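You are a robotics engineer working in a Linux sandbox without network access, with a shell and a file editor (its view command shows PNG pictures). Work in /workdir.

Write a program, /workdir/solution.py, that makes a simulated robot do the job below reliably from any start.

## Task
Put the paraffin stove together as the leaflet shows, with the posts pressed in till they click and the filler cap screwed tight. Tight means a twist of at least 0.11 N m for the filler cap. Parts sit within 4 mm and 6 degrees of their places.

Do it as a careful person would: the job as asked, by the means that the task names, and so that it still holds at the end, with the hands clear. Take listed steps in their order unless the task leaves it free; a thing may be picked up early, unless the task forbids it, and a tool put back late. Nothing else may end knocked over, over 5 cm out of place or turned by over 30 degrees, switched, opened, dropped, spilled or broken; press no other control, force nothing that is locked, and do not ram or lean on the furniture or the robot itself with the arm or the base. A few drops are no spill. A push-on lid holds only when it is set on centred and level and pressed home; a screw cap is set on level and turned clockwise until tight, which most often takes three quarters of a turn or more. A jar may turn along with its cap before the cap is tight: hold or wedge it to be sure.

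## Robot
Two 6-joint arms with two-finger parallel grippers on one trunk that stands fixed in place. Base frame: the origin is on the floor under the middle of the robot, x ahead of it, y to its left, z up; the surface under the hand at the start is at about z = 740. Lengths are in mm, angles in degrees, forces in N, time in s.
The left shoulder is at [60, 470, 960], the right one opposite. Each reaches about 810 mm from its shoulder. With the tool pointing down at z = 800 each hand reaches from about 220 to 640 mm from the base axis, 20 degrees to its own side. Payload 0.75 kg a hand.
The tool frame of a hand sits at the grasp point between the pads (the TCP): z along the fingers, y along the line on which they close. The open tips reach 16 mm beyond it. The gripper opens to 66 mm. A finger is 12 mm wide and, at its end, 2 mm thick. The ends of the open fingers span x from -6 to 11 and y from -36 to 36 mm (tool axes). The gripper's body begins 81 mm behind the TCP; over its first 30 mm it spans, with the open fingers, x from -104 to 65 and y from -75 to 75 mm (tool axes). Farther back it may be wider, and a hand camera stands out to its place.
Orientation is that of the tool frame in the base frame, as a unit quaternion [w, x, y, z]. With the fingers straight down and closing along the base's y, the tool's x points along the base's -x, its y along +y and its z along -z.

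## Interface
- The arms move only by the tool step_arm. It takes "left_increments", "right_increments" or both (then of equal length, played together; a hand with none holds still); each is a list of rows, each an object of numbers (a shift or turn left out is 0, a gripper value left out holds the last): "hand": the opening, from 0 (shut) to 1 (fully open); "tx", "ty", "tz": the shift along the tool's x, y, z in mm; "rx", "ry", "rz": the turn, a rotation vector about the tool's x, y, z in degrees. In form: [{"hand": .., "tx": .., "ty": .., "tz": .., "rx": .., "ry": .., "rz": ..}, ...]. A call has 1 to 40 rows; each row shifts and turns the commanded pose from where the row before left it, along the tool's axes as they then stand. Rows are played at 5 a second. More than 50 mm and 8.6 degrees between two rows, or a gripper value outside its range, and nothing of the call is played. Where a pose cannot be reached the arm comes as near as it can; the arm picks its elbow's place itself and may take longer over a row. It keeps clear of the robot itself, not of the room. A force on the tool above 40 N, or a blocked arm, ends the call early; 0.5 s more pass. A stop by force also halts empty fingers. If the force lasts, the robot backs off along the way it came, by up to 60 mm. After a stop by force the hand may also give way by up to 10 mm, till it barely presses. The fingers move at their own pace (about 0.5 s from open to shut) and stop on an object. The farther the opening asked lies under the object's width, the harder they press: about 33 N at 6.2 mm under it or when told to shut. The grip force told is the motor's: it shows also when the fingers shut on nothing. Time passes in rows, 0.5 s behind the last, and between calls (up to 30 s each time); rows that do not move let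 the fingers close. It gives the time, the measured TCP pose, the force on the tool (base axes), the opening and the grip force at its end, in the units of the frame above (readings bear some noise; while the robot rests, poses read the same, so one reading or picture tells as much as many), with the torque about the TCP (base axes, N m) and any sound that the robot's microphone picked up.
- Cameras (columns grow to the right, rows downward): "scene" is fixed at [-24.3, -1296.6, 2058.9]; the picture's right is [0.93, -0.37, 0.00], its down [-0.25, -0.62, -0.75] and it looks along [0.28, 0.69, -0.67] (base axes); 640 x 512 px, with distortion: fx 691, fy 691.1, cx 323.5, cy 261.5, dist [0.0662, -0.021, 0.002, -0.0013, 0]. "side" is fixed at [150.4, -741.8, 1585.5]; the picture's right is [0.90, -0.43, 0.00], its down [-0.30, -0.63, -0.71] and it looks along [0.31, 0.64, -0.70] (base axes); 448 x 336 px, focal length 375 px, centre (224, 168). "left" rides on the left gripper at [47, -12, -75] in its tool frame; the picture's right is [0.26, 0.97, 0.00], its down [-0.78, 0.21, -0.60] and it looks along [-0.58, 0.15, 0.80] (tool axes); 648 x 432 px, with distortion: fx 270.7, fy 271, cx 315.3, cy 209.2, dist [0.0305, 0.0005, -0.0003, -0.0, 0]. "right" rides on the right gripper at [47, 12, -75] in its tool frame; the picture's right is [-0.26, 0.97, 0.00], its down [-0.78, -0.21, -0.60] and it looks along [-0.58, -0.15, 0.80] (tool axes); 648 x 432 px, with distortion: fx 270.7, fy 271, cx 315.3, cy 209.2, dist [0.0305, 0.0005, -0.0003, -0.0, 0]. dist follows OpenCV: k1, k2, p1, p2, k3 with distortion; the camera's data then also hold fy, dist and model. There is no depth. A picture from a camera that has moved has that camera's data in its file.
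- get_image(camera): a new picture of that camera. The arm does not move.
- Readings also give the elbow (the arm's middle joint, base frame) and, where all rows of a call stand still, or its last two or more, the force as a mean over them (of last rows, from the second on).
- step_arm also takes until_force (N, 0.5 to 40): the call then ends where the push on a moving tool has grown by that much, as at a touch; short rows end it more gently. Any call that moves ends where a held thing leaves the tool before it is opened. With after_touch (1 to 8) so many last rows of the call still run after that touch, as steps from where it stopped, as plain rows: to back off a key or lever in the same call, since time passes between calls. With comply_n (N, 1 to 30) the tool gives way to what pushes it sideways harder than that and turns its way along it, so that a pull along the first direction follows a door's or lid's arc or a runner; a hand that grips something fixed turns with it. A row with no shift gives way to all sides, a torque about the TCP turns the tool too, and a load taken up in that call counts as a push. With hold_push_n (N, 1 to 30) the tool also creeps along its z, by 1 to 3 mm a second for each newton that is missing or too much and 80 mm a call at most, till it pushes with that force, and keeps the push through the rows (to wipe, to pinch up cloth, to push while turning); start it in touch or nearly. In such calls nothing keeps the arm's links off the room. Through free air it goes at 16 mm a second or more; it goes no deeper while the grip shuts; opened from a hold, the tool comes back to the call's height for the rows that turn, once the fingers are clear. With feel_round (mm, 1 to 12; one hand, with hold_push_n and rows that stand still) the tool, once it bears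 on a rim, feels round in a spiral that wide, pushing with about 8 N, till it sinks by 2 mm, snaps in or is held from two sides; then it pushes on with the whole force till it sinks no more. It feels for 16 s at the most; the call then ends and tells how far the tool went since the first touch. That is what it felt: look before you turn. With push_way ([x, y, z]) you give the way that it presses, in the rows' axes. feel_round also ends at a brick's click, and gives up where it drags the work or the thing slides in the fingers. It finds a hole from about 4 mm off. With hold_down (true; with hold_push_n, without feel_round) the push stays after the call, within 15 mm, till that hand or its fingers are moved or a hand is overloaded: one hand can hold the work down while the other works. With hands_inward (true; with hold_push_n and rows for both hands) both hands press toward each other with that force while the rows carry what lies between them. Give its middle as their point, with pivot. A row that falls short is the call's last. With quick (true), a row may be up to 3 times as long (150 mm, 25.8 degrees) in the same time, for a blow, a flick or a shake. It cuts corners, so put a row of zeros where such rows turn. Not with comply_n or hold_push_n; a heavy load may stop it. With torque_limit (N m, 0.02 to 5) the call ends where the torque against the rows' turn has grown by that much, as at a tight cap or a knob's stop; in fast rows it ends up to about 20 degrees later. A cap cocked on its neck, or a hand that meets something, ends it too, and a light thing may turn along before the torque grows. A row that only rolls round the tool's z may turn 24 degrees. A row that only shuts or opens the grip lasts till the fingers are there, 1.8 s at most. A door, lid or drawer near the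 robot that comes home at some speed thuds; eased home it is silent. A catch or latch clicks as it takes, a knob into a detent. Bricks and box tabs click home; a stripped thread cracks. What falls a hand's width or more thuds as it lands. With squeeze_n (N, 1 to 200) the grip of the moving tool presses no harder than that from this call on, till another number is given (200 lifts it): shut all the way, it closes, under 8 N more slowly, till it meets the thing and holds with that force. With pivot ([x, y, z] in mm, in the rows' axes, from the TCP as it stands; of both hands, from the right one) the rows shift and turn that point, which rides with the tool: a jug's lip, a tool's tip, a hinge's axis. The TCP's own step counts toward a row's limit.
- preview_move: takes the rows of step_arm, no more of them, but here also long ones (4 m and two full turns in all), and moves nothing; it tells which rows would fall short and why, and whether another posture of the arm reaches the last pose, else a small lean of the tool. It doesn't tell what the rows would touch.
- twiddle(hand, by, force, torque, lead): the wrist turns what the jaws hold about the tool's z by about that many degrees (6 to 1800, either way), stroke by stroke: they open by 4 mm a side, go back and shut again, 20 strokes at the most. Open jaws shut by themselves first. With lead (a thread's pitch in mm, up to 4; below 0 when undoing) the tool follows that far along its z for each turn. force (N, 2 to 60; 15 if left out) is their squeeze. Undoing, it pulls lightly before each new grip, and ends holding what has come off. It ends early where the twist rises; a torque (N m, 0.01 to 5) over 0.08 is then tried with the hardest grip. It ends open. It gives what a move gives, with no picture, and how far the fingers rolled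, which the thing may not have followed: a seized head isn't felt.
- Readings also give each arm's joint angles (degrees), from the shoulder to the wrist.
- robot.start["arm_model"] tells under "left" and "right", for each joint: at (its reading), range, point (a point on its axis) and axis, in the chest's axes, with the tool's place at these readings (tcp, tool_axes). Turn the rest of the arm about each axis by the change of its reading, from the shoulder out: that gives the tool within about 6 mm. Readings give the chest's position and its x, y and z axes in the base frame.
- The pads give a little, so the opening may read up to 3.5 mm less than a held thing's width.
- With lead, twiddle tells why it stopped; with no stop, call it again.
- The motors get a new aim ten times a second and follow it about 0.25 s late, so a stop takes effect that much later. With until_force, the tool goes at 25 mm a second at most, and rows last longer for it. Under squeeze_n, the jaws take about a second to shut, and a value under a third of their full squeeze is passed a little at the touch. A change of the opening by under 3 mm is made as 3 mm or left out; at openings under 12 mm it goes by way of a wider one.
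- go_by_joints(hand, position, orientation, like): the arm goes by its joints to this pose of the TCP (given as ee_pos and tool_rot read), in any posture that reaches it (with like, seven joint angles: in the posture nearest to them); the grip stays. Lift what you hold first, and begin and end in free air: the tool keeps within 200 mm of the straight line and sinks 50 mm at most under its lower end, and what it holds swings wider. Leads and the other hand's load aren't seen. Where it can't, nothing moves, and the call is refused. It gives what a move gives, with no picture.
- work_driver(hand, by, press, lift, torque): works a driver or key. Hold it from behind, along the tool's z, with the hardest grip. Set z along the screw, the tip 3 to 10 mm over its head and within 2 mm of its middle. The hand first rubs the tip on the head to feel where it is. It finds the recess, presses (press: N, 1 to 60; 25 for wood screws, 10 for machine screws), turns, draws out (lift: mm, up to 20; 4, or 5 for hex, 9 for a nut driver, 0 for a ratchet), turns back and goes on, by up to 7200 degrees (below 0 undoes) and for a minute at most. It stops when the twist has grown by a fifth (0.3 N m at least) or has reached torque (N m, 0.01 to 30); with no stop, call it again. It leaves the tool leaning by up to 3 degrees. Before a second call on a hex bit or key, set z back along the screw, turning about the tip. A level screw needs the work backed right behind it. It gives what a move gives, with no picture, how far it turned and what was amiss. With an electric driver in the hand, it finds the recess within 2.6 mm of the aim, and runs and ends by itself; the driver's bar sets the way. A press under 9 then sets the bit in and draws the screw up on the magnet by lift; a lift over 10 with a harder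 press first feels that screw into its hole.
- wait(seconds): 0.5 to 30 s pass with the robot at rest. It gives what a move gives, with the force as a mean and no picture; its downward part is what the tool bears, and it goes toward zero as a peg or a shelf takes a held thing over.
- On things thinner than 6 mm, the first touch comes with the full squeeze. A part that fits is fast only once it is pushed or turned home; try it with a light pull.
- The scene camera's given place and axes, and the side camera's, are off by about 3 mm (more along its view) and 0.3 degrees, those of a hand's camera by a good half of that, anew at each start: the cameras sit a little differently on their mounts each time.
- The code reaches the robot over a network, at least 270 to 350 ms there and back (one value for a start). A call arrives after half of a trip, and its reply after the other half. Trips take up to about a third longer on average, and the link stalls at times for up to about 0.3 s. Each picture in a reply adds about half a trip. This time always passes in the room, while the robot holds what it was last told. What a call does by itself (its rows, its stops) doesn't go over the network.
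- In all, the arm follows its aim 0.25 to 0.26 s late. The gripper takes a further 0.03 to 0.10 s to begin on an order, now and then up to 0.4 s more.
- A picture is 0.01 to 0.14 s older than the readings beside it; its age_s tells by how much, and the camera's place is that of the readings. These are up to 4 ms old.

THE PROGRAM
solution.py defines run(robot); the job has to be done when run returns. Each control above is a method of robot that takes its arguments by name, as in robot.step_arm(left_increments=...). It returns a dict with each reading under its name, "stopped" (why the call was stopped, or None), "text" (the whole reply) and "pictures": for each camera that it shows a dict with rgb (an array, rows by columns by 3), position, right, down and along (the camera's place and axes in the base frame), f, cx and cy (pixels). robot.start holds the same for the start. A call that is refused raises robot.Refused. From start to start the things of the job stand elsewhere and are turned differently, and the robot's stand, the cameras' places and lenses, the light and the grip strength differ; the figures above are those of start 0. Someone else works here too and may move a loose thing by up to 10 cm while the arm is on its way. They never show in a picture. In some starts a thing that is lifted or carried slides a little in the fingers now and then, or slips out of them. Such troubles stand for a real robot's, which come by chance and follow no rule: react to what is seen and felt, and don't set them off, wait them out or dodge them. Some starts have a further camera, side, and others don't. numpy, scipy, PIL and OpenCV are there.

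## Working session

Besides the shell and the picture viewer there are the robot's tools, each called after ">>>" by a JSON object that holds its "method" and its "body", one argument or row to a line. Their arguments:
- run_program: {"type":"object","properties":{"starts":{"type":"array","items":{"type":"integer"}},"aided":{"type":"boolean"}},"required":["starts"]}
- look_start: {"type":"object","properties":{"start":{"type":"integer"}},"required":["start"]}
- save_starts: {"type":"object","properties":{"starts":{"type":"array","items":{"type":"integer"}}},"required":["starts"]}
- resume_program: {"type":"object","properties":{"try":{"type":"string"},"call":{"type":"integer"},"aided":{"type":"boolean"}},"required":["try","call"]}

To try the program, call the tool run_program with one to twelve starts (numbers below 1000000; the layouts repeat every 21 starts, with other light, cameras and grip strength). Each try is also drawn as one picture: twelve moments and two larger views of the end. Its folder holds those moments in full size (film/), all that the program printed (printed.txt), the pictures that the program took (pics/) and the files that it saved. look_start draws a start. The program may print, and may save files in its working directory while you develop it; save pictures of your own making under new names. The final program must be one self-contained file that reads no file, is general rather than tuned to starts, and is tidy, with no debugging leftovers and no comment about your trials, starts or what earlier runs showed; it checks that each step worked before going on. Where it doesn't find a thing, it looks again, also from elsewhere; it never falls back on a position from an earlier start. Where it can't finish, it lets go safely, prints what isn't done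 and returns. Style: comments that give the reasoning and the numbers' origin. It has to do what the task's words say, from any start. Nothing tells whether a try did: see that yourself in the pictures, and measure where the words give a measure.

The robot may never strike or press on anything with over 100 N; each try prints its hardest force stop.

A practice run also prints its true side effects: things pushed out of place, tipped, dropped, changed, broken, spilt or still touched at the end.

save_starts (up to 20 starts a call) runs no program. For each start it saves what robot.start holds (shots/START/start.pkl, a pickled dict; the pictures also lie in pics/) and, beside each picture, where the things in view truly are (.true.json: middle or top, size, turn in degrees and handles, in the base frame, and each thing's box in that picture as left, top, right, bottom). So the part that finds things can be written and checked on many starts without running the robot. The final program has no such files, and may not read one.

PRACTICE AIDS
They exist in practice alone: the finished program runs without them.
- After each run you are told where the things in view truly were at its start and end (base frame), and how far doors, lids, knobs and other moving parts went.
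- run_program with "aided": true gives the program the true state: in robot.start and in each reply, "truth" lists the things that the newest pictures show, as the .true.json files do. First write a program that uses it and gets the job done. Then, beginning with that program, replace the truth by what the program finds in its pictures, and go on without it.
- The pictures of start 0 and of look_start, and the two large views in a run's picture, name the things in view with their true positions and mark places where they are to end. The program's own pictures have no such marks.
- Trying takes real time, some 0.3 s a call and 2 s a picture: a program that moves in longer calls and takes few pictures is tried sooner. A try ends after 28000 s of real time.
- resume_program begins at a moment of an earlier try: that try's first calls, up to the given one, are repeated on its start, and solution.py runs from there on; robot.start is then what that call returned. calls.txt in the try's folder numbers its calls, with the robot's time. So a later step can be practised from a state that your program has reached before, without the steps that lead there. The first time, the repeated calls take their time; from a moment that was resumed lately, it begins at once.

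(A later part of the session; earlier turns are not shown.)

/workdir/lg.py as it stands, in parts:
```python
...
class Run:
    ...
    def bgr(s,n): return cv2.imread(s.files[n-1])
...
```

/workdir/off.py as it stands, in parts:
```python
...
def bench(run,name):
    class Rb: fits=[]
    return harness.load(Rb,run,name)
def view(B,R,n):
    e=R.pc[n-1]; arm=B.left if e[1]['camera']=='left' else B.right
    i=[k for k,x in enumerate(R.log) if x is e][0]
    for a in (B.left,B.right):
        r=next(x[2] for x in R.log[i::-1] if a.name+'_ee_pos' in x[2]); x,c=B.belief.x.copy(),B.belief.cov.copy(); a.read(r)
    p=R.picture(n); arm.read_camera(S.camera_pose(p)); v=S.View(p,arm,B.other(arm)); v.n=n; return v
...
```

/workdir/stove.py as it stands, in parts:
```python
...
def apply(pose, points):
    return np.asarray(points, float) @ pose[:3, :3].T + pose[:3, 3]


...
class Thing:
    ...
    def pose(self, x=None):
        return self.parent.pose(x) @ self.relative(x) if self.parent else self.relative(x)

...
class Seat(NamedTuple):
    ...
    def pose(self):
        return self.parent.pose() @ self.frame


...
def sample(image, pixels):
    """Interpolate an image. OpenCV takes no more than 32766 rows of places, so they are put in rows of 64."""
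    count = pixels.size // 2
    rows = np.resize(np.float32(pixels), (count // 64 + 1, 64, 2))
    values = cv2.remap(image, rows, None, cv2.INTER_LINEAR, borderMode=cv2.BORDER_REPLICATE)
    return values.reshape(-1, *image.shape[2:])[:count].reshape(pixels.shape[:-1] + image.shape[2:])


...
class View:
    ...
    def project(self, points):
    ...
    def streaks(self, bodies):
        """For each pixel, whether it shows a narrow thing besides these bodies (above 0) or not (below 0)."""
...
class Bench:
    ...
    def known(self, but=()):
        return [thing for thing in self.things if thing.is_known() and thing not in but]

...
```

```bash
cd /workdir && cat t84.py; cat lg.py; cat off.py; grep -n "pictures from\|DROP" runs/060_start18/dev.txt runs/060_start1/dev.txt; cat src/e_vision.py
```

```text
from off import *
import time
LOG=[]; S.log=lambda *a:LOG.append(a)
import re
for r in range(10):
    run=f'056_start{r}'; R=Run(run); B=bench(run,'s0')
    th=B.new('post',S.POST); th.origin=S.Seat(B.posts,S.shift())
    ns=sorted({f['n'] for f in R.fits if f['name']=='post rack' and f['arm']=='left'})[:4]
    V=[view(B,R,k) for k in ns]
    o=[]
    for pl in ((580,380),(360,380),(580,100)):
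        LOG.clear(); th.lost=True; B.spot_rod(V[1:],th,pl); a=[a for a in LOG if a[0]=='  rod'][0]; o.append((a[1].round(),a[3]))
    print(run,o)
import pickle,glob,cv2,numpy as np,stove as S
from mont import mont
np.set_printoptions(precision=2,suppress=True,linewidth=200)
def rundir(r): return sorted(glob.glob(f'/workdir/runs/{r}*'))[0]
class Run:
    def __init__(s,r):
        s.d=rundir(r); D=pickle.load(open(s.d+'/log.pkl','rb')); s.log=D['log']; s.fits=D['fits']; s.D=D
        s.pc=[e for e in s.log if e[0]=='get_image']; f=sorted(glob.glob(s.d+'/pics/*.png'),key=lambda p:int(p.split('/')[-1].split('_')[0])); s.files=f[len(f)-len(s.pc):]
    def bgr(s,n): return cv2.imread(s.files[n-1])
    def picture(s,n):
        e=s.pc[n-1]; p=dict(e[2]['pictures'][e[1]['camera']]); p['rgb']=s.bgr(n)[...,::-1].copy(); return p
    def view(s,n,free=None):
        class A:
            hues=s.__dict__.setdefault('hues',{}).setdefault(s.pc[n-1][1]['camera'],[]); q=None; opening=66; belief=S.Belief(); mount=np.eye(4); mount_errors=belief.add(np.zeros(6))
            def pose(s,x=None,q=None): return S.shift(0,0,0)
        h=S.View.hide; S.View.hide=lambda *a:None; v=S.View(s.picture(n),A(),A()); S.View.hide=h
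        if free is not None: v.free=np.unpackbits(free).reshape(v.free.shape).astype(np.float32)
        return v
    def show(s,f,size=420,pose=None,prior=True,full=False,draw=True):
        v=s.view(f['n'],f['free']); T=f['pose']@S.to_pose(f['change']) if pose is None else pose
        E=S.Edges(v,f['shape'],T,f['others']); E0=S.Edges(v,f['shape'],f['pose'],f['others'])
        uv=np.vstack([E.pixels,E0.pixels]) 
        if not len(uv) or full: uv=np.array([[0,0],[648,432.]])
        c=(uv.max(0)+uv.min(0))/2; hw=max((uv.max(0)-uv.min(0)).max()/2*(1 if full else 1.1)+(0 if full else 8),35)
        k=size/2/hw; M=np.array([[k,0,size/2-k*c[0]],[0,k,size/2-k*c[1]]]); im=cv2.warpAffine(s.bgr(f['n']),M,(size,size),flags=cv2.INTER_CUBIC)
        for e,col in ([(E0,(255,255,0))] if prior else [])+[(E,(255,0,255))]:
            for u in (e.pixels@M[:,:2].T+M[:,2]) if draw else (): cv2.circle(im,(int(u[0]*16),int(u[1]*16)),13,col,-1,cv2.LINE_AA,4)
        cv2.putText(im,f"{f['n']} {f['arm'][0]} {f['name']} {f['score']:.2f}",(4,14),0,.5,(0,255,255),1); return im
# offline: a bench from a pickle, views from a run's pictures
from lg import *
import harness
def bench(run,name):
    class Rb: fits=[]
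    return harness.load(Rb,run,name)
def view(B,R,n):
    e=R.pc[n-1]; arm=B.left if e[1]['camera']=='left' else B.right
    i=[k for k,x in enumerate(R.log) if x is e][0]
    for a in (B.left,B.right):
        r=next(x[2] for x in R.log[i::-1] if a.name+'_ee_pos' in x[2]); x,c=B.belief.x.copy(),B.belief.cov.copy(); a.read(r)
    p=R.picture(n); arm.read_camera(S.camera_pose(p)); v=S.View(p,arm,B.other(arm)); v.n=n; return v
def draw(v,shape,pose,col=(255,0,255),im=None):
    im=np.ascontiguousarray(v.image[...,::-1].clip(0,255).astype(np.uint8)) if im is None else im
    for u in S.Edges(v,shape,pose).pixels: cv2.circle(im,(int(u[0]*16),int(u[1]*16)),10,col,-1,cv2.LINE_AA,4)
    return im
runs/060_start18/dev.txt:173:>> DROP post row 8 at [558.22 388.63 923.61]
runs/060_start18/dev.txt:177:   find post pictures from 105
runs/060_start18/dev.txt:200:   find post pictures from 112
runs/060_start18/dev.txt:215:   find post pictures from 116
runs/060_start18/dev.txt:227:   find post pictures from 126
runs/060_start18/dev.txt:240:   find post pictures from 130
runs/060_start18/dev.txt:249:   find post pictures from 133
runs/060_start18/dev.txt:258:   find post pictures from 136
runs/060_start18/dev.txt:269:   find post pictures from 139
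runs/060_start1/dev.txt:168:>> DROP post row 3 at [699.02 426.82 840.17]
runs/060_start1/dev.txt:171:   find post pictures from 106
runs/060_start1/dev.txt:206:   find post pictures from 116
runs/060_start1/dev.txt:222:   find post pictures from 123
runs/060_start1/dev.txt:234:   find post pictures from 127
runs/060_start1/dev.txt:243:   find post pictures from 130
runs/060_start1/dev.txt:252:   find post pictures from 133
runs/060_start1/dev.txt:266:   find post pictures from 137
runs/060_start1/dev.txt:275:   find post pictures from 140
# ---------------------------------------------------------------- seeing

# Each material's looks, taken from pictures of it: mean and spread of log brightness, of log
# red/green and of log green/blue, all against the table in the same picture.
LOOKS = {
    TABLE: ((-0.15, 0, 0), (0.28, 0.03, 0.04)),
    GREEN: ((-0.65, -0.55, 0.08), (0.4, 0.19, 0.08)),
    BLACK: ((-1.1, -0.05, -0.13), (0.27, 0.05, 0.08)),
    BRASS: ((-0.45, 0.12, 0.52), (0.35, 0.07, 0.17)),
    RED: ((-0.65, 0.88, -0.09), (0.35, 0.24, 0.11)),
    WHITE: ((0.14, -0.06, -0.13), (0.2, 0.03, 0.045)),
    WOOD: ((-0.7, 0.25, 0.08), (0.25, 0.05, 0.05)),
    SHINY: ((-0.8, 0, 0.1), (0.42, 0.25, 0.3)),
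    RIM: ((0.0, -0.1, -0.15), (0.28, 0.05, 0.08)),
    MESH: ((-0.5, -0.02, -0.01), (0.28, 0.07, 0.06)),
}
# A finger (x, distance from its pad, z in the tool frame) and the gripper's body with the camera.
FINGER = np.array([(-3, 0, 16.5), (8.5, 0, 16.5), (8.5, 3, 16.5), (-3, 3, 16.5),
                   (-30, 0, -55), (24, 0, -55), (24, 34, -55), (-30, 34, -55)])
CARRIER = np.array([(x, y, z) for x in (-30, 24) for y in (14, 52) for z in (-36, -70)])
BODY = np.array([(x, y, z) for x in (-104, 75) for y in (-75, 75) for z in (-55, -200)])


def sample(image, pixels):
    """Interpolate an image. OpenCV takes no more than 32766 rows of places, so they are put in rows of 64."""
    count = pixels.size // 2
    rows = np.resize(np.float32(pixels), (count // 64 + 1, 64, 2))
    values = cv2.remap(image, rows, None, cv2.INTER_LINEAR, borderMode=cv2.BORDER_REPLICATE)
    return values.reshape(-1, *image.shape[2:])[:count].reshape(pixels.shape[:-1] + image.shape[2:])


def camera_pose(picture):
    pose = shift(*picture['position'])
    pose[:3, :3] = Rotation.from_matrix(np.c_[picture['right'], picture['down'], picture['along']]).as_matrix()
    return pose


class View:
    """A hand camera's picture, with what is needed to compare shapes with it."""

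    def __init__(self, picture, arm, other):
        self.arm, self.q = arm, arm.q
        self.focal = np.array([picture['f'], picture.get('fy', picture['f'])])
        self.centre = np.array([picture['cx'], picture['cy']])
        self.distortion = np.array(picture.get('dist', np.zeros(5)), float)
        self.image = cv2.GaussianBlur(picture['rgb'].astype(np.float32), (0, 0), 0.5)
        self.free = np.zeros(self.image.shape[:2], np.float32)
        self.free[2:-2, 2:-2] = 1
        for hand in (arm, other):
            for side in (-1, 1):
                for corners in (FINGER, CARRIER):
                    self.hide(hand.pose(), (corners + (0, hand.opening / 2, 0)) * (1, side, 1))
        self.hide(other.pose(), BODY)
        self.free = cv2.erode(self.free, np.ones((5, 5)))

        red, green, blue = cv2.split(np.log(self.image + 10))
        light = (red + green + blue) / 3
        self.colour = np.dstack([light, red - green, green - blue])
        # The tan table is the yardstick for exposure and colour cast. The leaflet is nearly as tan and may
        # fill a picture, so the table's hue is the one that most of this camera's pictures have shown.
        arm.hues.append(self.typical((0.15, 0.27), (0.15, 0.17))[1:])
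        self.colour -= np.float32(self.typical(np.median(arm.hues, axis=0), (0.07, 0.09)))
        self.maps = {}

    def typical(self, hue, span):
        """The median colour of the well lit pixels of about this hue."""
        near = (np.abs(self.colour[..., 1:] - hue) < span).all(2) & (self.colour[..., 0] > 4.4) & (self.free > 0)
        return np.median(self.colour[near], axis=0) if near.sum() > 500 else np.r_[5.0, hue]

    def hide(self, pose, corners):
        """Blank out a convex body."""
        corners = apply(inv(self.pose()) @ pose, corners)
        points = (corners[:, None, None] + (corners[:, None] - corners[:, None, None])
                  * np.linspace(0, 1, 12)[:, None]).reshape(-1, 3)
        points = points[points[:, 2] > 0.35 * norm(points, axis=1)]
        if len(points):
            cv2.fillConvexPoly(self.free, cv2.convexHull(np.int32(self.project(points).round())), 0)

    def pose(self, x=None):
        x = self.arm.belief.x if x is None else x
        return self.arm.pose(x, self.q) @ self.arm.mount @ to_pose(x[self.arm.mount_errors])

    def project(self, points):
        flat = points[..., :2] / np.maximum(points[..., 2:], 1)
        x, y = flat[..., 0], flat[..., 1]
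        k1, k2, p1, p2, k3 = self.distortion
        r = np.minimum(x * x + y * y, 3)
        grow = 1 + r * (k1 + r * (k2 + r * k3))
        return np.stack([x * grow + 2 * p1 * x * y + p2 * (r + 2 * x * x),
                         y * grow + 2 * p2 * x * y + p1 * (r + 2 * y * y)], -1) * self.focal + self.centre

    def render(self, bodies):
        """The material that each pixel should show, of these shapes at poses in the camera's frame."""
        height, width = self.free.shape
        lens = np.array([(self.focal[0], 0, self.centre[0]), (0, self.focal[1], self.centre[1]), (0, 0, 1)])
        pixels = np.float32(np.dstack(np.meshgrid(range(0, width, 2), range(0, height, 2)))) + 0.5
        rays = cv2.convertPointsToHomogeneous(cv2.undistortPoints(pixels.reshape(-1, 1, 2), lens, self.distortion))[:, 0]
        rays /= norm(rays, axis=1)[:, None]
        depths, materials = zip(*(shape.cast(inv(pose)[:3, 3], rays @ pose[:3, :3]) for shape, pose in bodies))
        nearest = np.take_along_axis(np.uint8(materials), np.argmin(depths, axis=0)[None], 0)
        return cv2.resize(nearest.reshape(pixels.shape[:2]), (width, height), interpolation=cv2.INTER_NEAREST)

    def streaks(self, bodies):
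        """For each pixel, whether it shows a narrow thing besides these bodies (above 0) or not (below 0)."""
        material, plain = self.render(bodies), (TABLE, WOOD, GREEN)
        explained = np.max([self.likeness(kind) * cv2.dilate(np.uint8(material == kind), np.ones((5, 5))) for kind in plain], axis=0)
        telling = self.free * cv2.erode(np.uint8(np.isin(material, plain)), np.ones((5, 5)))
        # From an overview a rod is 5 to 12 pixels wide; outlines are thinner, and the floor is wider.
        strange = cv2.morphologyEx((1 - explained) * self.free, cv2.MORPH_OPEN, np.ones((3, 3)))
        strange = cv2.morphologyEx(strange, cv2.MORPH_TOPHAT, np.ones((19, 19)))
        return cv2.GaussianBlur((strange - 0.25) * telling, (0, 0), 2) * self.free

    def likeness(self, material):
        """For each pixel, from 0 to 1, how well it could show this material."""
        if material not in self.maps:
            mean, spread = np.float32(LOOKS[material])
            off = np.square((self.colour - mean) / spread).sum(2)
            self.maps[material] = 1 / (1 + np.square(off / 7))
        return self.maps[material]

    def distinct(self, material):
        """Where this material shows and the table does not. Perforated steel mirrors the table, and
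        is told from it by its holes: brightness that changes in every direction."""
        if material not in (MESH, RIM):
            return self.likeness(material) * (1 - self.likeness(TABLE)) * self.free
        down, right = np.gradient(self.colour[..., 0])
        a, b, c = (cv2.GaussianBlur(part, (0, 0), 2.5) for part in (right * right, down * down, right * down))
        grain = np.sqrt(np.maximum((a + b) / 2 - np.hypot((a - b) / 2, c), 0))
        return np.clip((grain - 0.01) / 0.02, 0, 1) * self.likeness(MESH) * self.free


class Edges:
    """The edge points that a shape shows at a pose in the camera's frame, among other things."""

    def __init__(self, view, shape, pose, others=(), step=3.0, masked=True):
        eye = inv(pose)[:3, 3]
        points, tangents = shape.outline(eye, step * norm(eye - shape.middle) / view.focal[0])
        seen = apply(pose, points)
        pixels = view.project(seen)
        keep = ((sample(view.free, pixels) > 0.99) | (not masked)) & (seen[:, 2] > 20)
        self.share = keep.mean()
        points, seen, pixels, tangents = points[keep], seen[keep], pixels[keep], tangents[keep] @ pose[:3, :3].T
        distance = norm(seen, axis=1)
        across = np.cross(seen, tangents)
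        across /= norm(across, axis=1)[:, None] + 1e-9
        # One ray a little to either side tells what the edge parts, and whether it is hidden.
        rays = np.vstack([seen / distance[:, None] + side * 0.6 / view.focal[0] * across for side in (-1, 1)])
        depth, material = shape.cast(eye, rays @ pose[:3, :3])
        own = np.isfinite(depth)
        for other, other_pose in others:
            other_depth, other_material = other.cast(inv(other_pose)[:3, 3], rays @ other_pose[:3, :3])
            nearer = other_depth < depth
            depth[nearer], material[nearer], own[nearer] = other_depth[nearer], other_material[nearer], False
        behind = np.minimum(depth.reshape(2, -1) - distance, 99)
        material, own = material.reshape(2, -1), own.reshape(2, -1)
        # A ray that grazes a round side enters it well before the outline's own point.
        graze = np.where(behind.max(0) > 4, 2 + np.sqrt(shape.radius * distance / view.focal[0] * 1.5), 3)
        keep = ((behind.min(0) > -graze) & ((np.abs(behind) < graze) & own).any(0)
                & ((material[0] != material[1]) | (behind.max(0) > 6)))
        along = view.project(seen + 0.1 * tangents) - pixels
        normals = np.c_[-along[:, 1], along[:, 0]] / (norm(along, axis=1)[:, None] + 1e-9)
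        normals *= np.sign(((view.project(seen + across) - pixels) * normals).sum(1))[:, None]
        # The nearer side comes first, and normals point away from it.
        flip = np.where(material[0] != material[1], np.where(np.abs(behind[0] - behind[1]) > 4, behind[1] < behind[0],
                                                             material[1] < material[0]), behind[1] < behind[0])
        self.points, self.pixels = points[keep], pixels[keep]
        self.normals = np.where(flip[:, None], -normals, normals)[keep]
        self.material = np.where(flip, material[::-1], material)[:, keep]
        self.own = np.where(flip, own[::-1], own)[:, keep]

    def slopes(self, view, pose):
        """How many pixels each point moves along its normal for a small change of the pose."""
        moved = [view.project(apply(pose @ to_pose(1e-2 * unit), self.points)) for unit in np.eye(6)]
        return (((np.array(moved) - self.pixels) * self.normals).sum(2) * 1e2).T

    def candidates(self, view, reach):
        """The six likeliest edges along each normal: how far off they lie, and their worth (0 to 1)."""
        steps = np.arange(-reach - 2, reach + 2.1, 0.5)
        line = self.pixels[:, None] + steps[:, None] * self.normals[:, None]
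        beside = 1.2 * self.normals[:, None, ::-1] * (1, -1)
        colour = sum(sample(view.image, line + k * beside) for k in (-1, 0, 1)) / 3
        jump = norm(colour[:, 5:-1] - colour[:, 1:-5], axis=2)
        before, here, after = jump[:, :-2], jump[:, 1:-1], jump[:, 2:]
        contrast = here / (colour[:, 4:-4].mean(2) + 40)
        worth = contrast ** 2 / (contrast ** 2 + 0.12 ** 2) * (here > before) * (here >= after)
        for side, sign in enumerate((-1, 1)):
            for material in np.unique(self.material[side]):
                rows = self.material[side] == material
                # Colours bleed across an edge, so they are read both near it and farther off.
                like = np.maximum(*(sample(view.likeness(material), line[rows, 4:-4] + sign * away * self.normals[rows, None])
                                    for away in (1.5, 3)))
                # What lies behind a body is less certain than the body itself.
                worth[rows] *= np.where(self.own[side, rows, None], 0.1 + 0.9 * like, 0.5 + 0.5 * like)
        worth *= sample(view.free, line[:, 4:-4]) > 0.5
        offsets = steps[4:-4] + 0.25 * np.clip((before - after) / np.minimum(before - 2 * here + after, -1e-6), -1, 1)
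        best = np.argsort(-worth * (1 - 0.3 * np.abs(offsets) / reach), axis=1)[:, :6]
        return np.take_along_axis(offsets, best, 1), np.take_along_axis(worth, best, 1)


def match(view, shape, pose, prior, others, guess=None):
    """Fit a shape's edges to the picture, near a pose with this covariance. Gives a score from 0 to 1,
    the number of edge points, the change of the pose and the information that the edges hold on it."""
    random = np.random.default_rng(0)
    change = np.zeros(6) if guess is None else guess
    stiffness, score, information = inv(prior), 0.0, np.zeros((6, 6))
    for again in range(4):
        now = pose @ to_pose(change)
        edges = Edges(view, shape, now, others)
        if len(edges.points) < 12:
            return 0.0, 0, change, np.zeros((6, 6))
        # Steps are taken in the frame of the pose as it now stands; this turns them into changes.
        into = np.array([to_six(to_pose(change) @ to_pose(1e-2 * unit)) - change for unit in np.eye(6)]).T * 1e2
        slopes = edges.slopes(view, now) @ inv(into)
        # Search widely by drawing poses, but no farther than the edges' slopes hold (about 7 pixels).
        cov = inv(stiffness + slopes.T @ slopes / len(slopes) / (7.0, 3.0, 1.5, 1.5)[again] ** 2)
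        spread = np.sqrt(np.einsum('ij,jk,ik->i', slopes, cov, slopes))
        offsets, worth = edges.candidates(view, int(np.clip(3 * np.percentile(spread, 90), 4, 24)))
        step, few = np.zeros(6), slice(None, None, 1 + len(slopes) // 250)
        while True:
            width = np.sqrt(np.trace(slopes @ cov @ slopes.T) / len(slopes))
            if width < 0.7:
                break
            draws = np.vstack([step, step + random.standard_normal((500, 6)) @ np.linalg.cholesky(cov).T])
            miss = np.float32(draws @ slopes[few].T)[:, :, None] - np.float32(offsets[few])
            fit = (np.float32(worth[few]) / (1 + np.square(miss / np.float32(0.6 + 0.4 * width)))).max(2).mean(1)
            merit = 100 * fit - 0.5 * (((change + draws) @ stiffness) * (change + draws)).sum(1)
            best = draws[np.argsort(-merit)[:20]]
            step, cov = best[:5].mean(0), 0.5 * np.cov(best.T) + 0.2 * cov
        # Least squares on the nearest edges. Blur makes each kind of edge lie a little off; that
        # offset is fitted along and left out again.
        kinds = np.unique(edges.material[0] * 16 + edges.material[1], return_inverse=True)[1]
        full = np.c_[slopes, np.eye(kinds.max() + 1)[kinds]]
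        step = np.r_[step, np.zeros(kinds.max() + 1)]
        held = np.eye(len(step)) / 0.35 ** 2
        held[:6, :6] = stiffness
        for width in (1.2, 0.9, 0.7, 0.6, 0.6):
            miss = offsets - (full @ step)[:, None]
            weights = worth / (1 + (miss / width) ** 2) ** 2
            pick = np.arange(len(full)), weights.argmax(1)
            # Neighbouring points err alike, so that many count for no more than 100 of 0.5 pixels each.
            weight = weights[pick] * min(1, 100 / len(full)) / 0.5 ** 2
            normal = full.T * weight @ full + held
            step += np.linalg.solve(normal, full.T @ (weight * miss[pick]) - held @ (step + np.pad(change, (0, len(step) - 6))))
        change = change + step[:6]
        # In a busy patch edges are met anywhere, so what is met 3 pixels aside is taken off.
        on, before, behind = ((worth / (1 + (offsets - (full @ step)[:, None] + aside) ** 2)).max(1).mean() for aside in (0, -3, 3))
        score = on - (before + behind) / 2
        information = inv(inv(normal)[:6, :6]) - stiffness
        if np.sqrt(np.mean((slopes @ step[:6]) ** 2)) < 0.8:
            break
    return score, len(full), change, information


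def agreement(view, shape, pose, step=3.0):
    """How many more edges than by chance meet those of a shape at just this pose."""
    edges = Edges(view, shape, pose, step=step)
    if not len(edges.points):
        return 0
    offsets, worth = edges.candidates(view, 3)
    return ((worth / (1 + (offsets / 1.5) ** 2)).max(1) - 0.2).sum()


def search(view, shape, floor, reach, rest):
    """Likely places, best first, of a shape that rests so on a plane (in the camera's frame), within
    reach of its origin. This goes by colour alone: the body's just inside its edges, not so outside."""
    maps = np.zeros((len(LOOKS),) + view.free.shape, np.float32)
    # Bright steel takes on any colour.
    materials = {piece[0] for piece in shape.lathes + shape.boxes} - {SHINY}
    for material in materials:
        maps[material] = cv2.GaussianBlur(view.distinct(material), (0, 0), 1.5)
    anything = maps.max(0) > 0.5
    height, width = view.free.shape
    cell = 70.0
    fine = np.linspace(-0.45, 0.45, 10) * cell
    moves = np.array([(a, b, 0) for a in fine for b in fine])
    cells = np.arange(-round(reach / cell), round(reach / cell) + 1) * cell
    # A lying tube and a block look the same after half a turn.
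    yaws = range(0, 180, 12) if tilt(rest) or shape.boxes else (0,)
    found = []
    for x, y in ((x, y) for x in cells for y in cells if np.hypot(x, y) < reach + cell / 2):
        here = floor @ shift(x, y)
        middle = apply(here @ rest, shape.middle)
        size = view.focal[0] * (shape.bound + cell / 2) / max(middle[2], 1)
        (left, top), (right, bottom) = np.int32([view.project(middle) - size, view.project(middle) + size]).clip(0)
        if middle[2] < 60 or norm(middle) > 600 or anything[top:bottom, left:right].sum() < 60:
            continue
        for yaw in yaws:
            pose = here @ turn('z', yaw) @ rest
            edges = Edges(view, shape, pose, step=9, masked=False)
            telling = (edges.material[0] != edges.material[1]) & np.isin(edges.material[0], list(materials)) & (edges.material[1] != MESH)
            if telling.sum() < 6:
                continue
            pixels = view.project(apply(pose, edges.points[telling]) + (moves @ floor[:3, :3].T)[:, None])
            like = []
            for side in (-2.5, 5):
                u, v = np.int32(pixels + side * edges.normals[telling] + 0.5).transpose(2, 0, 1)
                u, v = u.clip(0, width - 1), v.clip(0, height - 1)
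                like.append(maps[edges.material[0, telling], v, u])
            shown = view.free[v, u]
            merit = ((like[0] - like[1]) * shown).sum(1) / (shown.sum(1) + 0.3 * telling.sum() + 1)
            found.append((merit.max(), here @ shift(*moves[merit.argmax()]) @ turn('z', yaw)))
    return sorted(found, key=lambda entry: -entry[0])
```

```bash
cd /workdir && cat > t90.py <<'E'
from off import *
import sys
out=[]
for run,st,ns in (('060_start18','f1',(105,106,107)),('060_start1/','f1',(106,107,108))):
    R=Run(run.rstrip('/') if run[-1]!='/' else '060_start1'); B=bench(run.rstrip('/'),st); th=B.sought
    V=[view(B,R,k) for k in ns]
    bodies=[(S.GROUND,S.UPRIGHT)]+[(o.shape,S.inv(B.table.pose())@o.pose()) for o in B.known([th])]
    rows=[]
    for v in V:
        eye=S.inv(v.pose())@B.table.pose()
        m=v.streaks([(s,eye@p) for s,p in bodies])
        rows.append(np.vstack([R.bgr(v.n),cv2.cvtColor(np.uint8(np.clip(m*250+64,0,255)),cv2.COLOR_GRAY2BGR)]))
    cv2.imwrite(f'v/f_{run.rstrip("/")}.png',np.hstack(rows))
E
python3 t90.py; ls v/f_*
```

```text
v/f_060_start1.png
v/f_060_start18.png
```

View /workdir/v/f_060_start18.png

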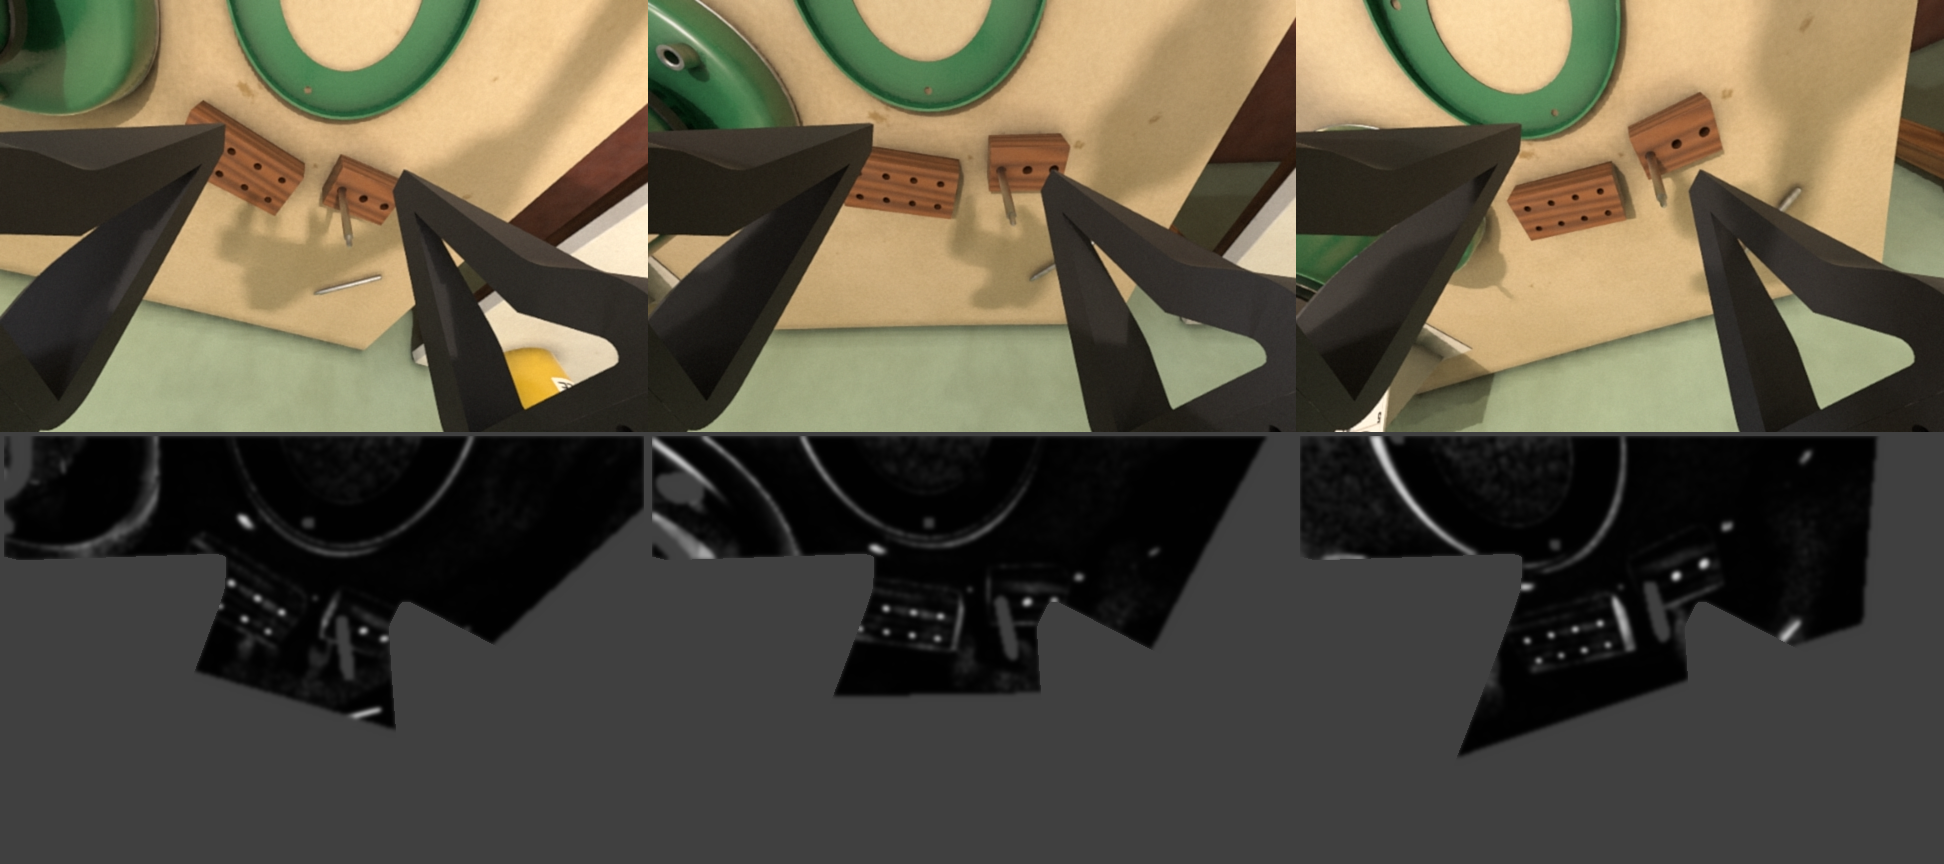

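View /workdir/v/f_060_start1.png

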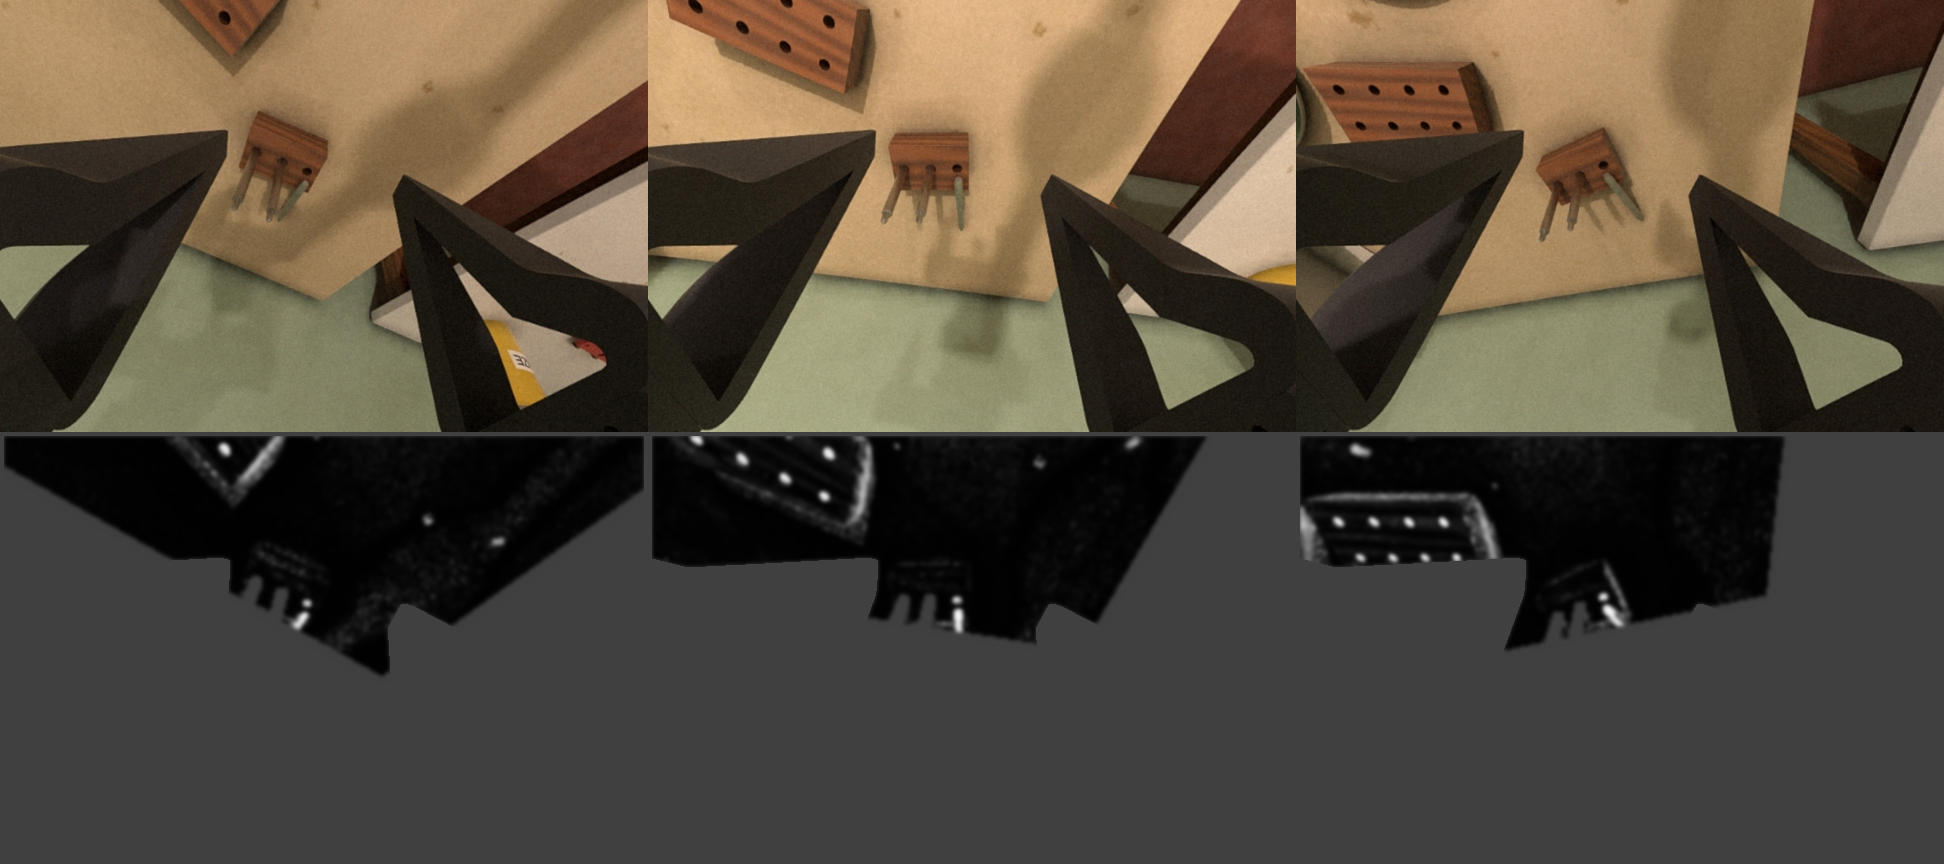

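```bash
cd /workdir && cat > t91.py <<'E'
from off import *
import glob
# top view mosaic of the table from the survey pictures
out=[]
for run in ('060_start1','060_start18','060_start4','060_start7','060_start9','060_start12'):
    R=Run(run); B=bench(run,'s0')
    ns=sorted({f['n'] for f in R.fits if f['name']=='post rack' and f['arm']=='left'})[:4]
    X,Y=np.meshgrid(np.arange(150,1000,2.),np.arange(0,800,2.)); P=np.dstack([X,Y,0*X])
    acc=np.zeros(X.shape+(3,)); w=np.zeros(X.shape)
    for k in ns:
        v=view(B,R,k); eye=S.inv(v.pose())@B.table.pose(); c=S.apply(eye,P); uv=v.project(c)
        f=S.sample(v.free,uv)*(c[...,2]>50); acc+=S.sample(v.image,uv)*f[...,None]; w+=f
    im=np.uint8(acc/np.maximum(w,1e-3)[...,None])[...,::-1].copy()
    for x in range(200,1000,100): cv2.line(im,((x-150)//2,0),((x-150)//2,400),(255,0,0),1); cv2.putText(im,str(x),((x-150)//2+2,12),0,.4,(0,255,255),1)
    for y in range(100,800,100): cv2.line(im,(0,y//2),(425,y//2),(255,0,0),1); cv2.putText(im,str(y),(2,y//2-2),0,.4,(0,255,255),1)
    out.append(im)
cv2.imwrite('v/top.png',np.vstack([np.hstack(out[:3]),np.hstack(out[3:])]))
E
python3 t91.py
```

```text
(no output)
```

View /workdir/v/top.png

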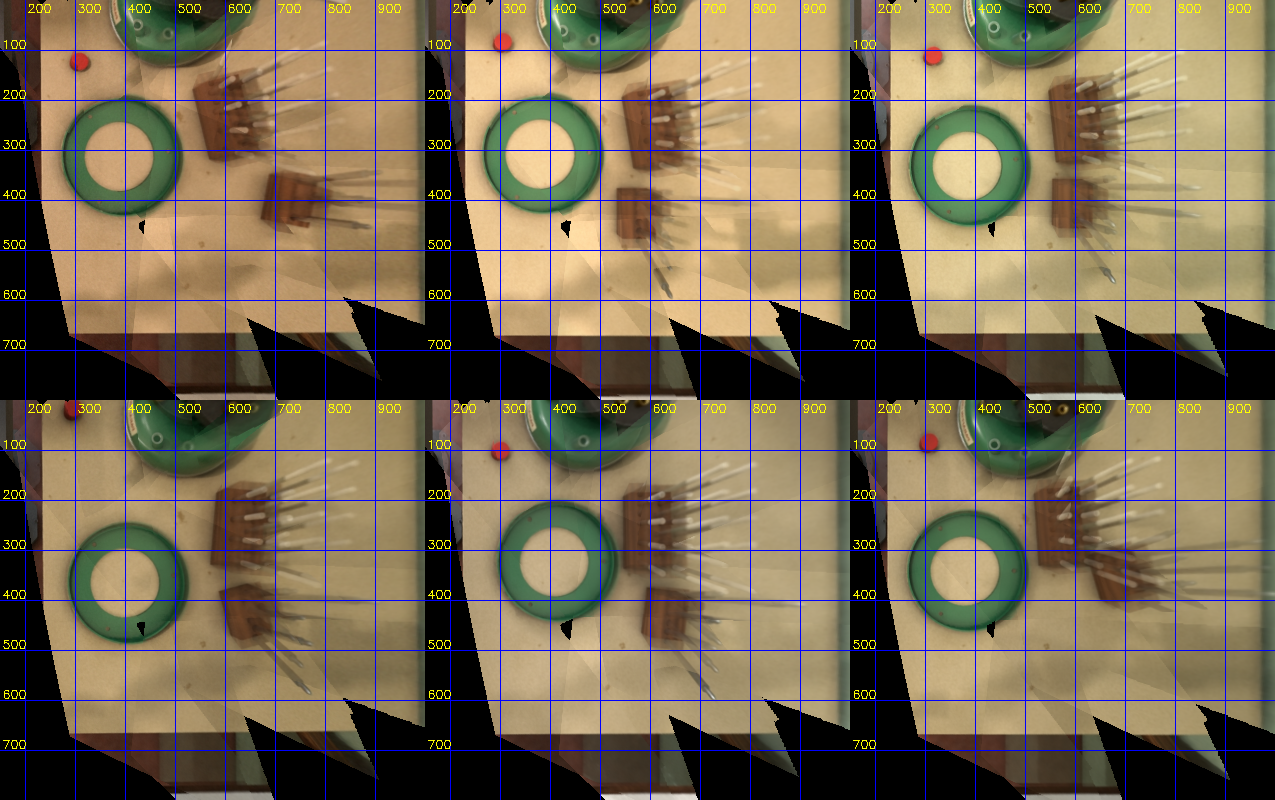

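```bash
cd /workdir && cat t83.py; ls runs | grep -E '^05[4-9]|^060' | tr '\n' ' '; for d in runs/05[5-9]* runs/060*; do grep -H -m1 "find post pictures" $d/dev.txt; done 2>/dev/null
```

```text
from t82 import *
LOG=[]; S.log=lambda *a:LOG.append(a)
def one(run,f,n):
    R=Run(run); B=bench(run,f); V=[view(B,R,k) for k in (n,n+1,n+2)]; th=B.sought; LOG.clear()
    t=time.time(); ok=B.spot_rod(V,th,th.pose()[:2,3]); t=time.time()-t
    rod=[a for a in LOG if a[0]=='  rod'][0]
    print(run,n,'%.1fs'%t,*rod[1:],'| ev',[float(a[4]) for a in LOG if a[0]=='  guess'],ok,S.apply(th.pose(),th.shape.middle),th.pose()[:3,2])
    out=[]
    for v in V[1:2]:
        P=S.inv(v.pose())@th.pose(); im=draw(v,th.shape,P) if ok else v.image[...,::-1].astype(np.uint8).copy()
        cv2.circle(im,tuple(np.int32(v.project(P[:3,3]))),3,(0,255,0),-1)
        c=np.int32(v.project(S.apply(S.inv(v.pose())@B.table.pose(),rod[1])))
        out.append(cv2.resize(cv2.getRectSubPix(im,(150,150),tuple(map(float,c))),None,fx=1.75,fy=1.75,interpolation=cv2.INTER_CUBIC))
    return out
if __name__=='__main__':
    ims=[];lab=[]
    for r,n in ((0,81),(1,79),(2,74),(3,86),(4,70),(5,74),(6,70),(7,72),(8,71),(9,80)):
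        run=f'056_start{r}'; f=[f for f,m in cases(run) if m==n][0]
        ims+=one(run,f,n); lab.append(f'{r}:{n}')
    mont(ims,5,labels=lab)
054_start57 054_start58 055_start39 056_start0 056_start1 056_start2 056_start3 056_start4 056_start5 056_start6 056_start7 056_start8 056_start9 057_start37 058_start10 058_start11 058_start12 058_start13 058_start14 058_start15 058_start16 058_start17 059_start10 059_start13 059_start16 059_start17 059_start18 059_start19 060_start1 060_start12 060_start15 060_start18 060_start20 060_start4 060_start7 060_start9 runs/056_start0/dev.txt:   find post pictures from 74
runs/056_start1/dev.txt:   find post pictures from 72
runs/056_start2/dev.txt:   find post pictures from 74
runs/056_start3/dev.txt:   find post pictures from 79
runs/056_start4/dev.txt:   find post pictures from 70
runs/056_start5/dev.txt:   find post pictures from 74
runs/056_start6/dev.txt:   find post pictures from 70
runs/056_start7/dev.txt:   find post pictures from 72
runs/056_start8/dev.txt:   find post pictures from 71
runs/056_start9/dev.txt:   find post pictures from 73
runs/057_start37/dev.txt:   find post pictures from 2
runs/058_start10/dev.txt:   find post pictures from 27
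runs/058_start11/dev.txt:   find post pictures from 30
runs/058_start12/dev.txt:   find post pictures from 32
runs/058_start13/dev.txt:   find post pictures from 30
runs/058_start14/dev.txt:   find post pictures from 27
runs/058_start15/dev.txt:   find post pictures from 27
runs/058_start16/dev.txt:   find post pictures from 27
runs/058_start17/dev.txt:   find post pictures from 27
runs/059_start10/dev.txt:   find post pictures from 27
runs/059_start13/dev.txt:   find post pictures from 30
runs/059_start16/dev.txt:   find post pictures from 27
runs/059_start17/dev.txt:   find post pictures from 27
runs/059_start18/dev.txt:   find post pictures from 27
runs/059_start19/dev.txt:   find post pictures from 30
runs/060_start1/dev.txt:   find post pictures from 106
runs/060_start12/dev.txt:   find post pictures from 108
runs/060_start15/dev.txt:   find post pictures from 114
runs/060_start18/dev.txt:   find post pictures from 105
runs/060_start20/dev.txt:   find post pictures from 105
runs/060_start4/dev.txt:   find post pictures from 108
runs/060_start7/dev.txt:   find post pictures from 109
runs/060_start9/dev.txt:   find post pictures from 102
```

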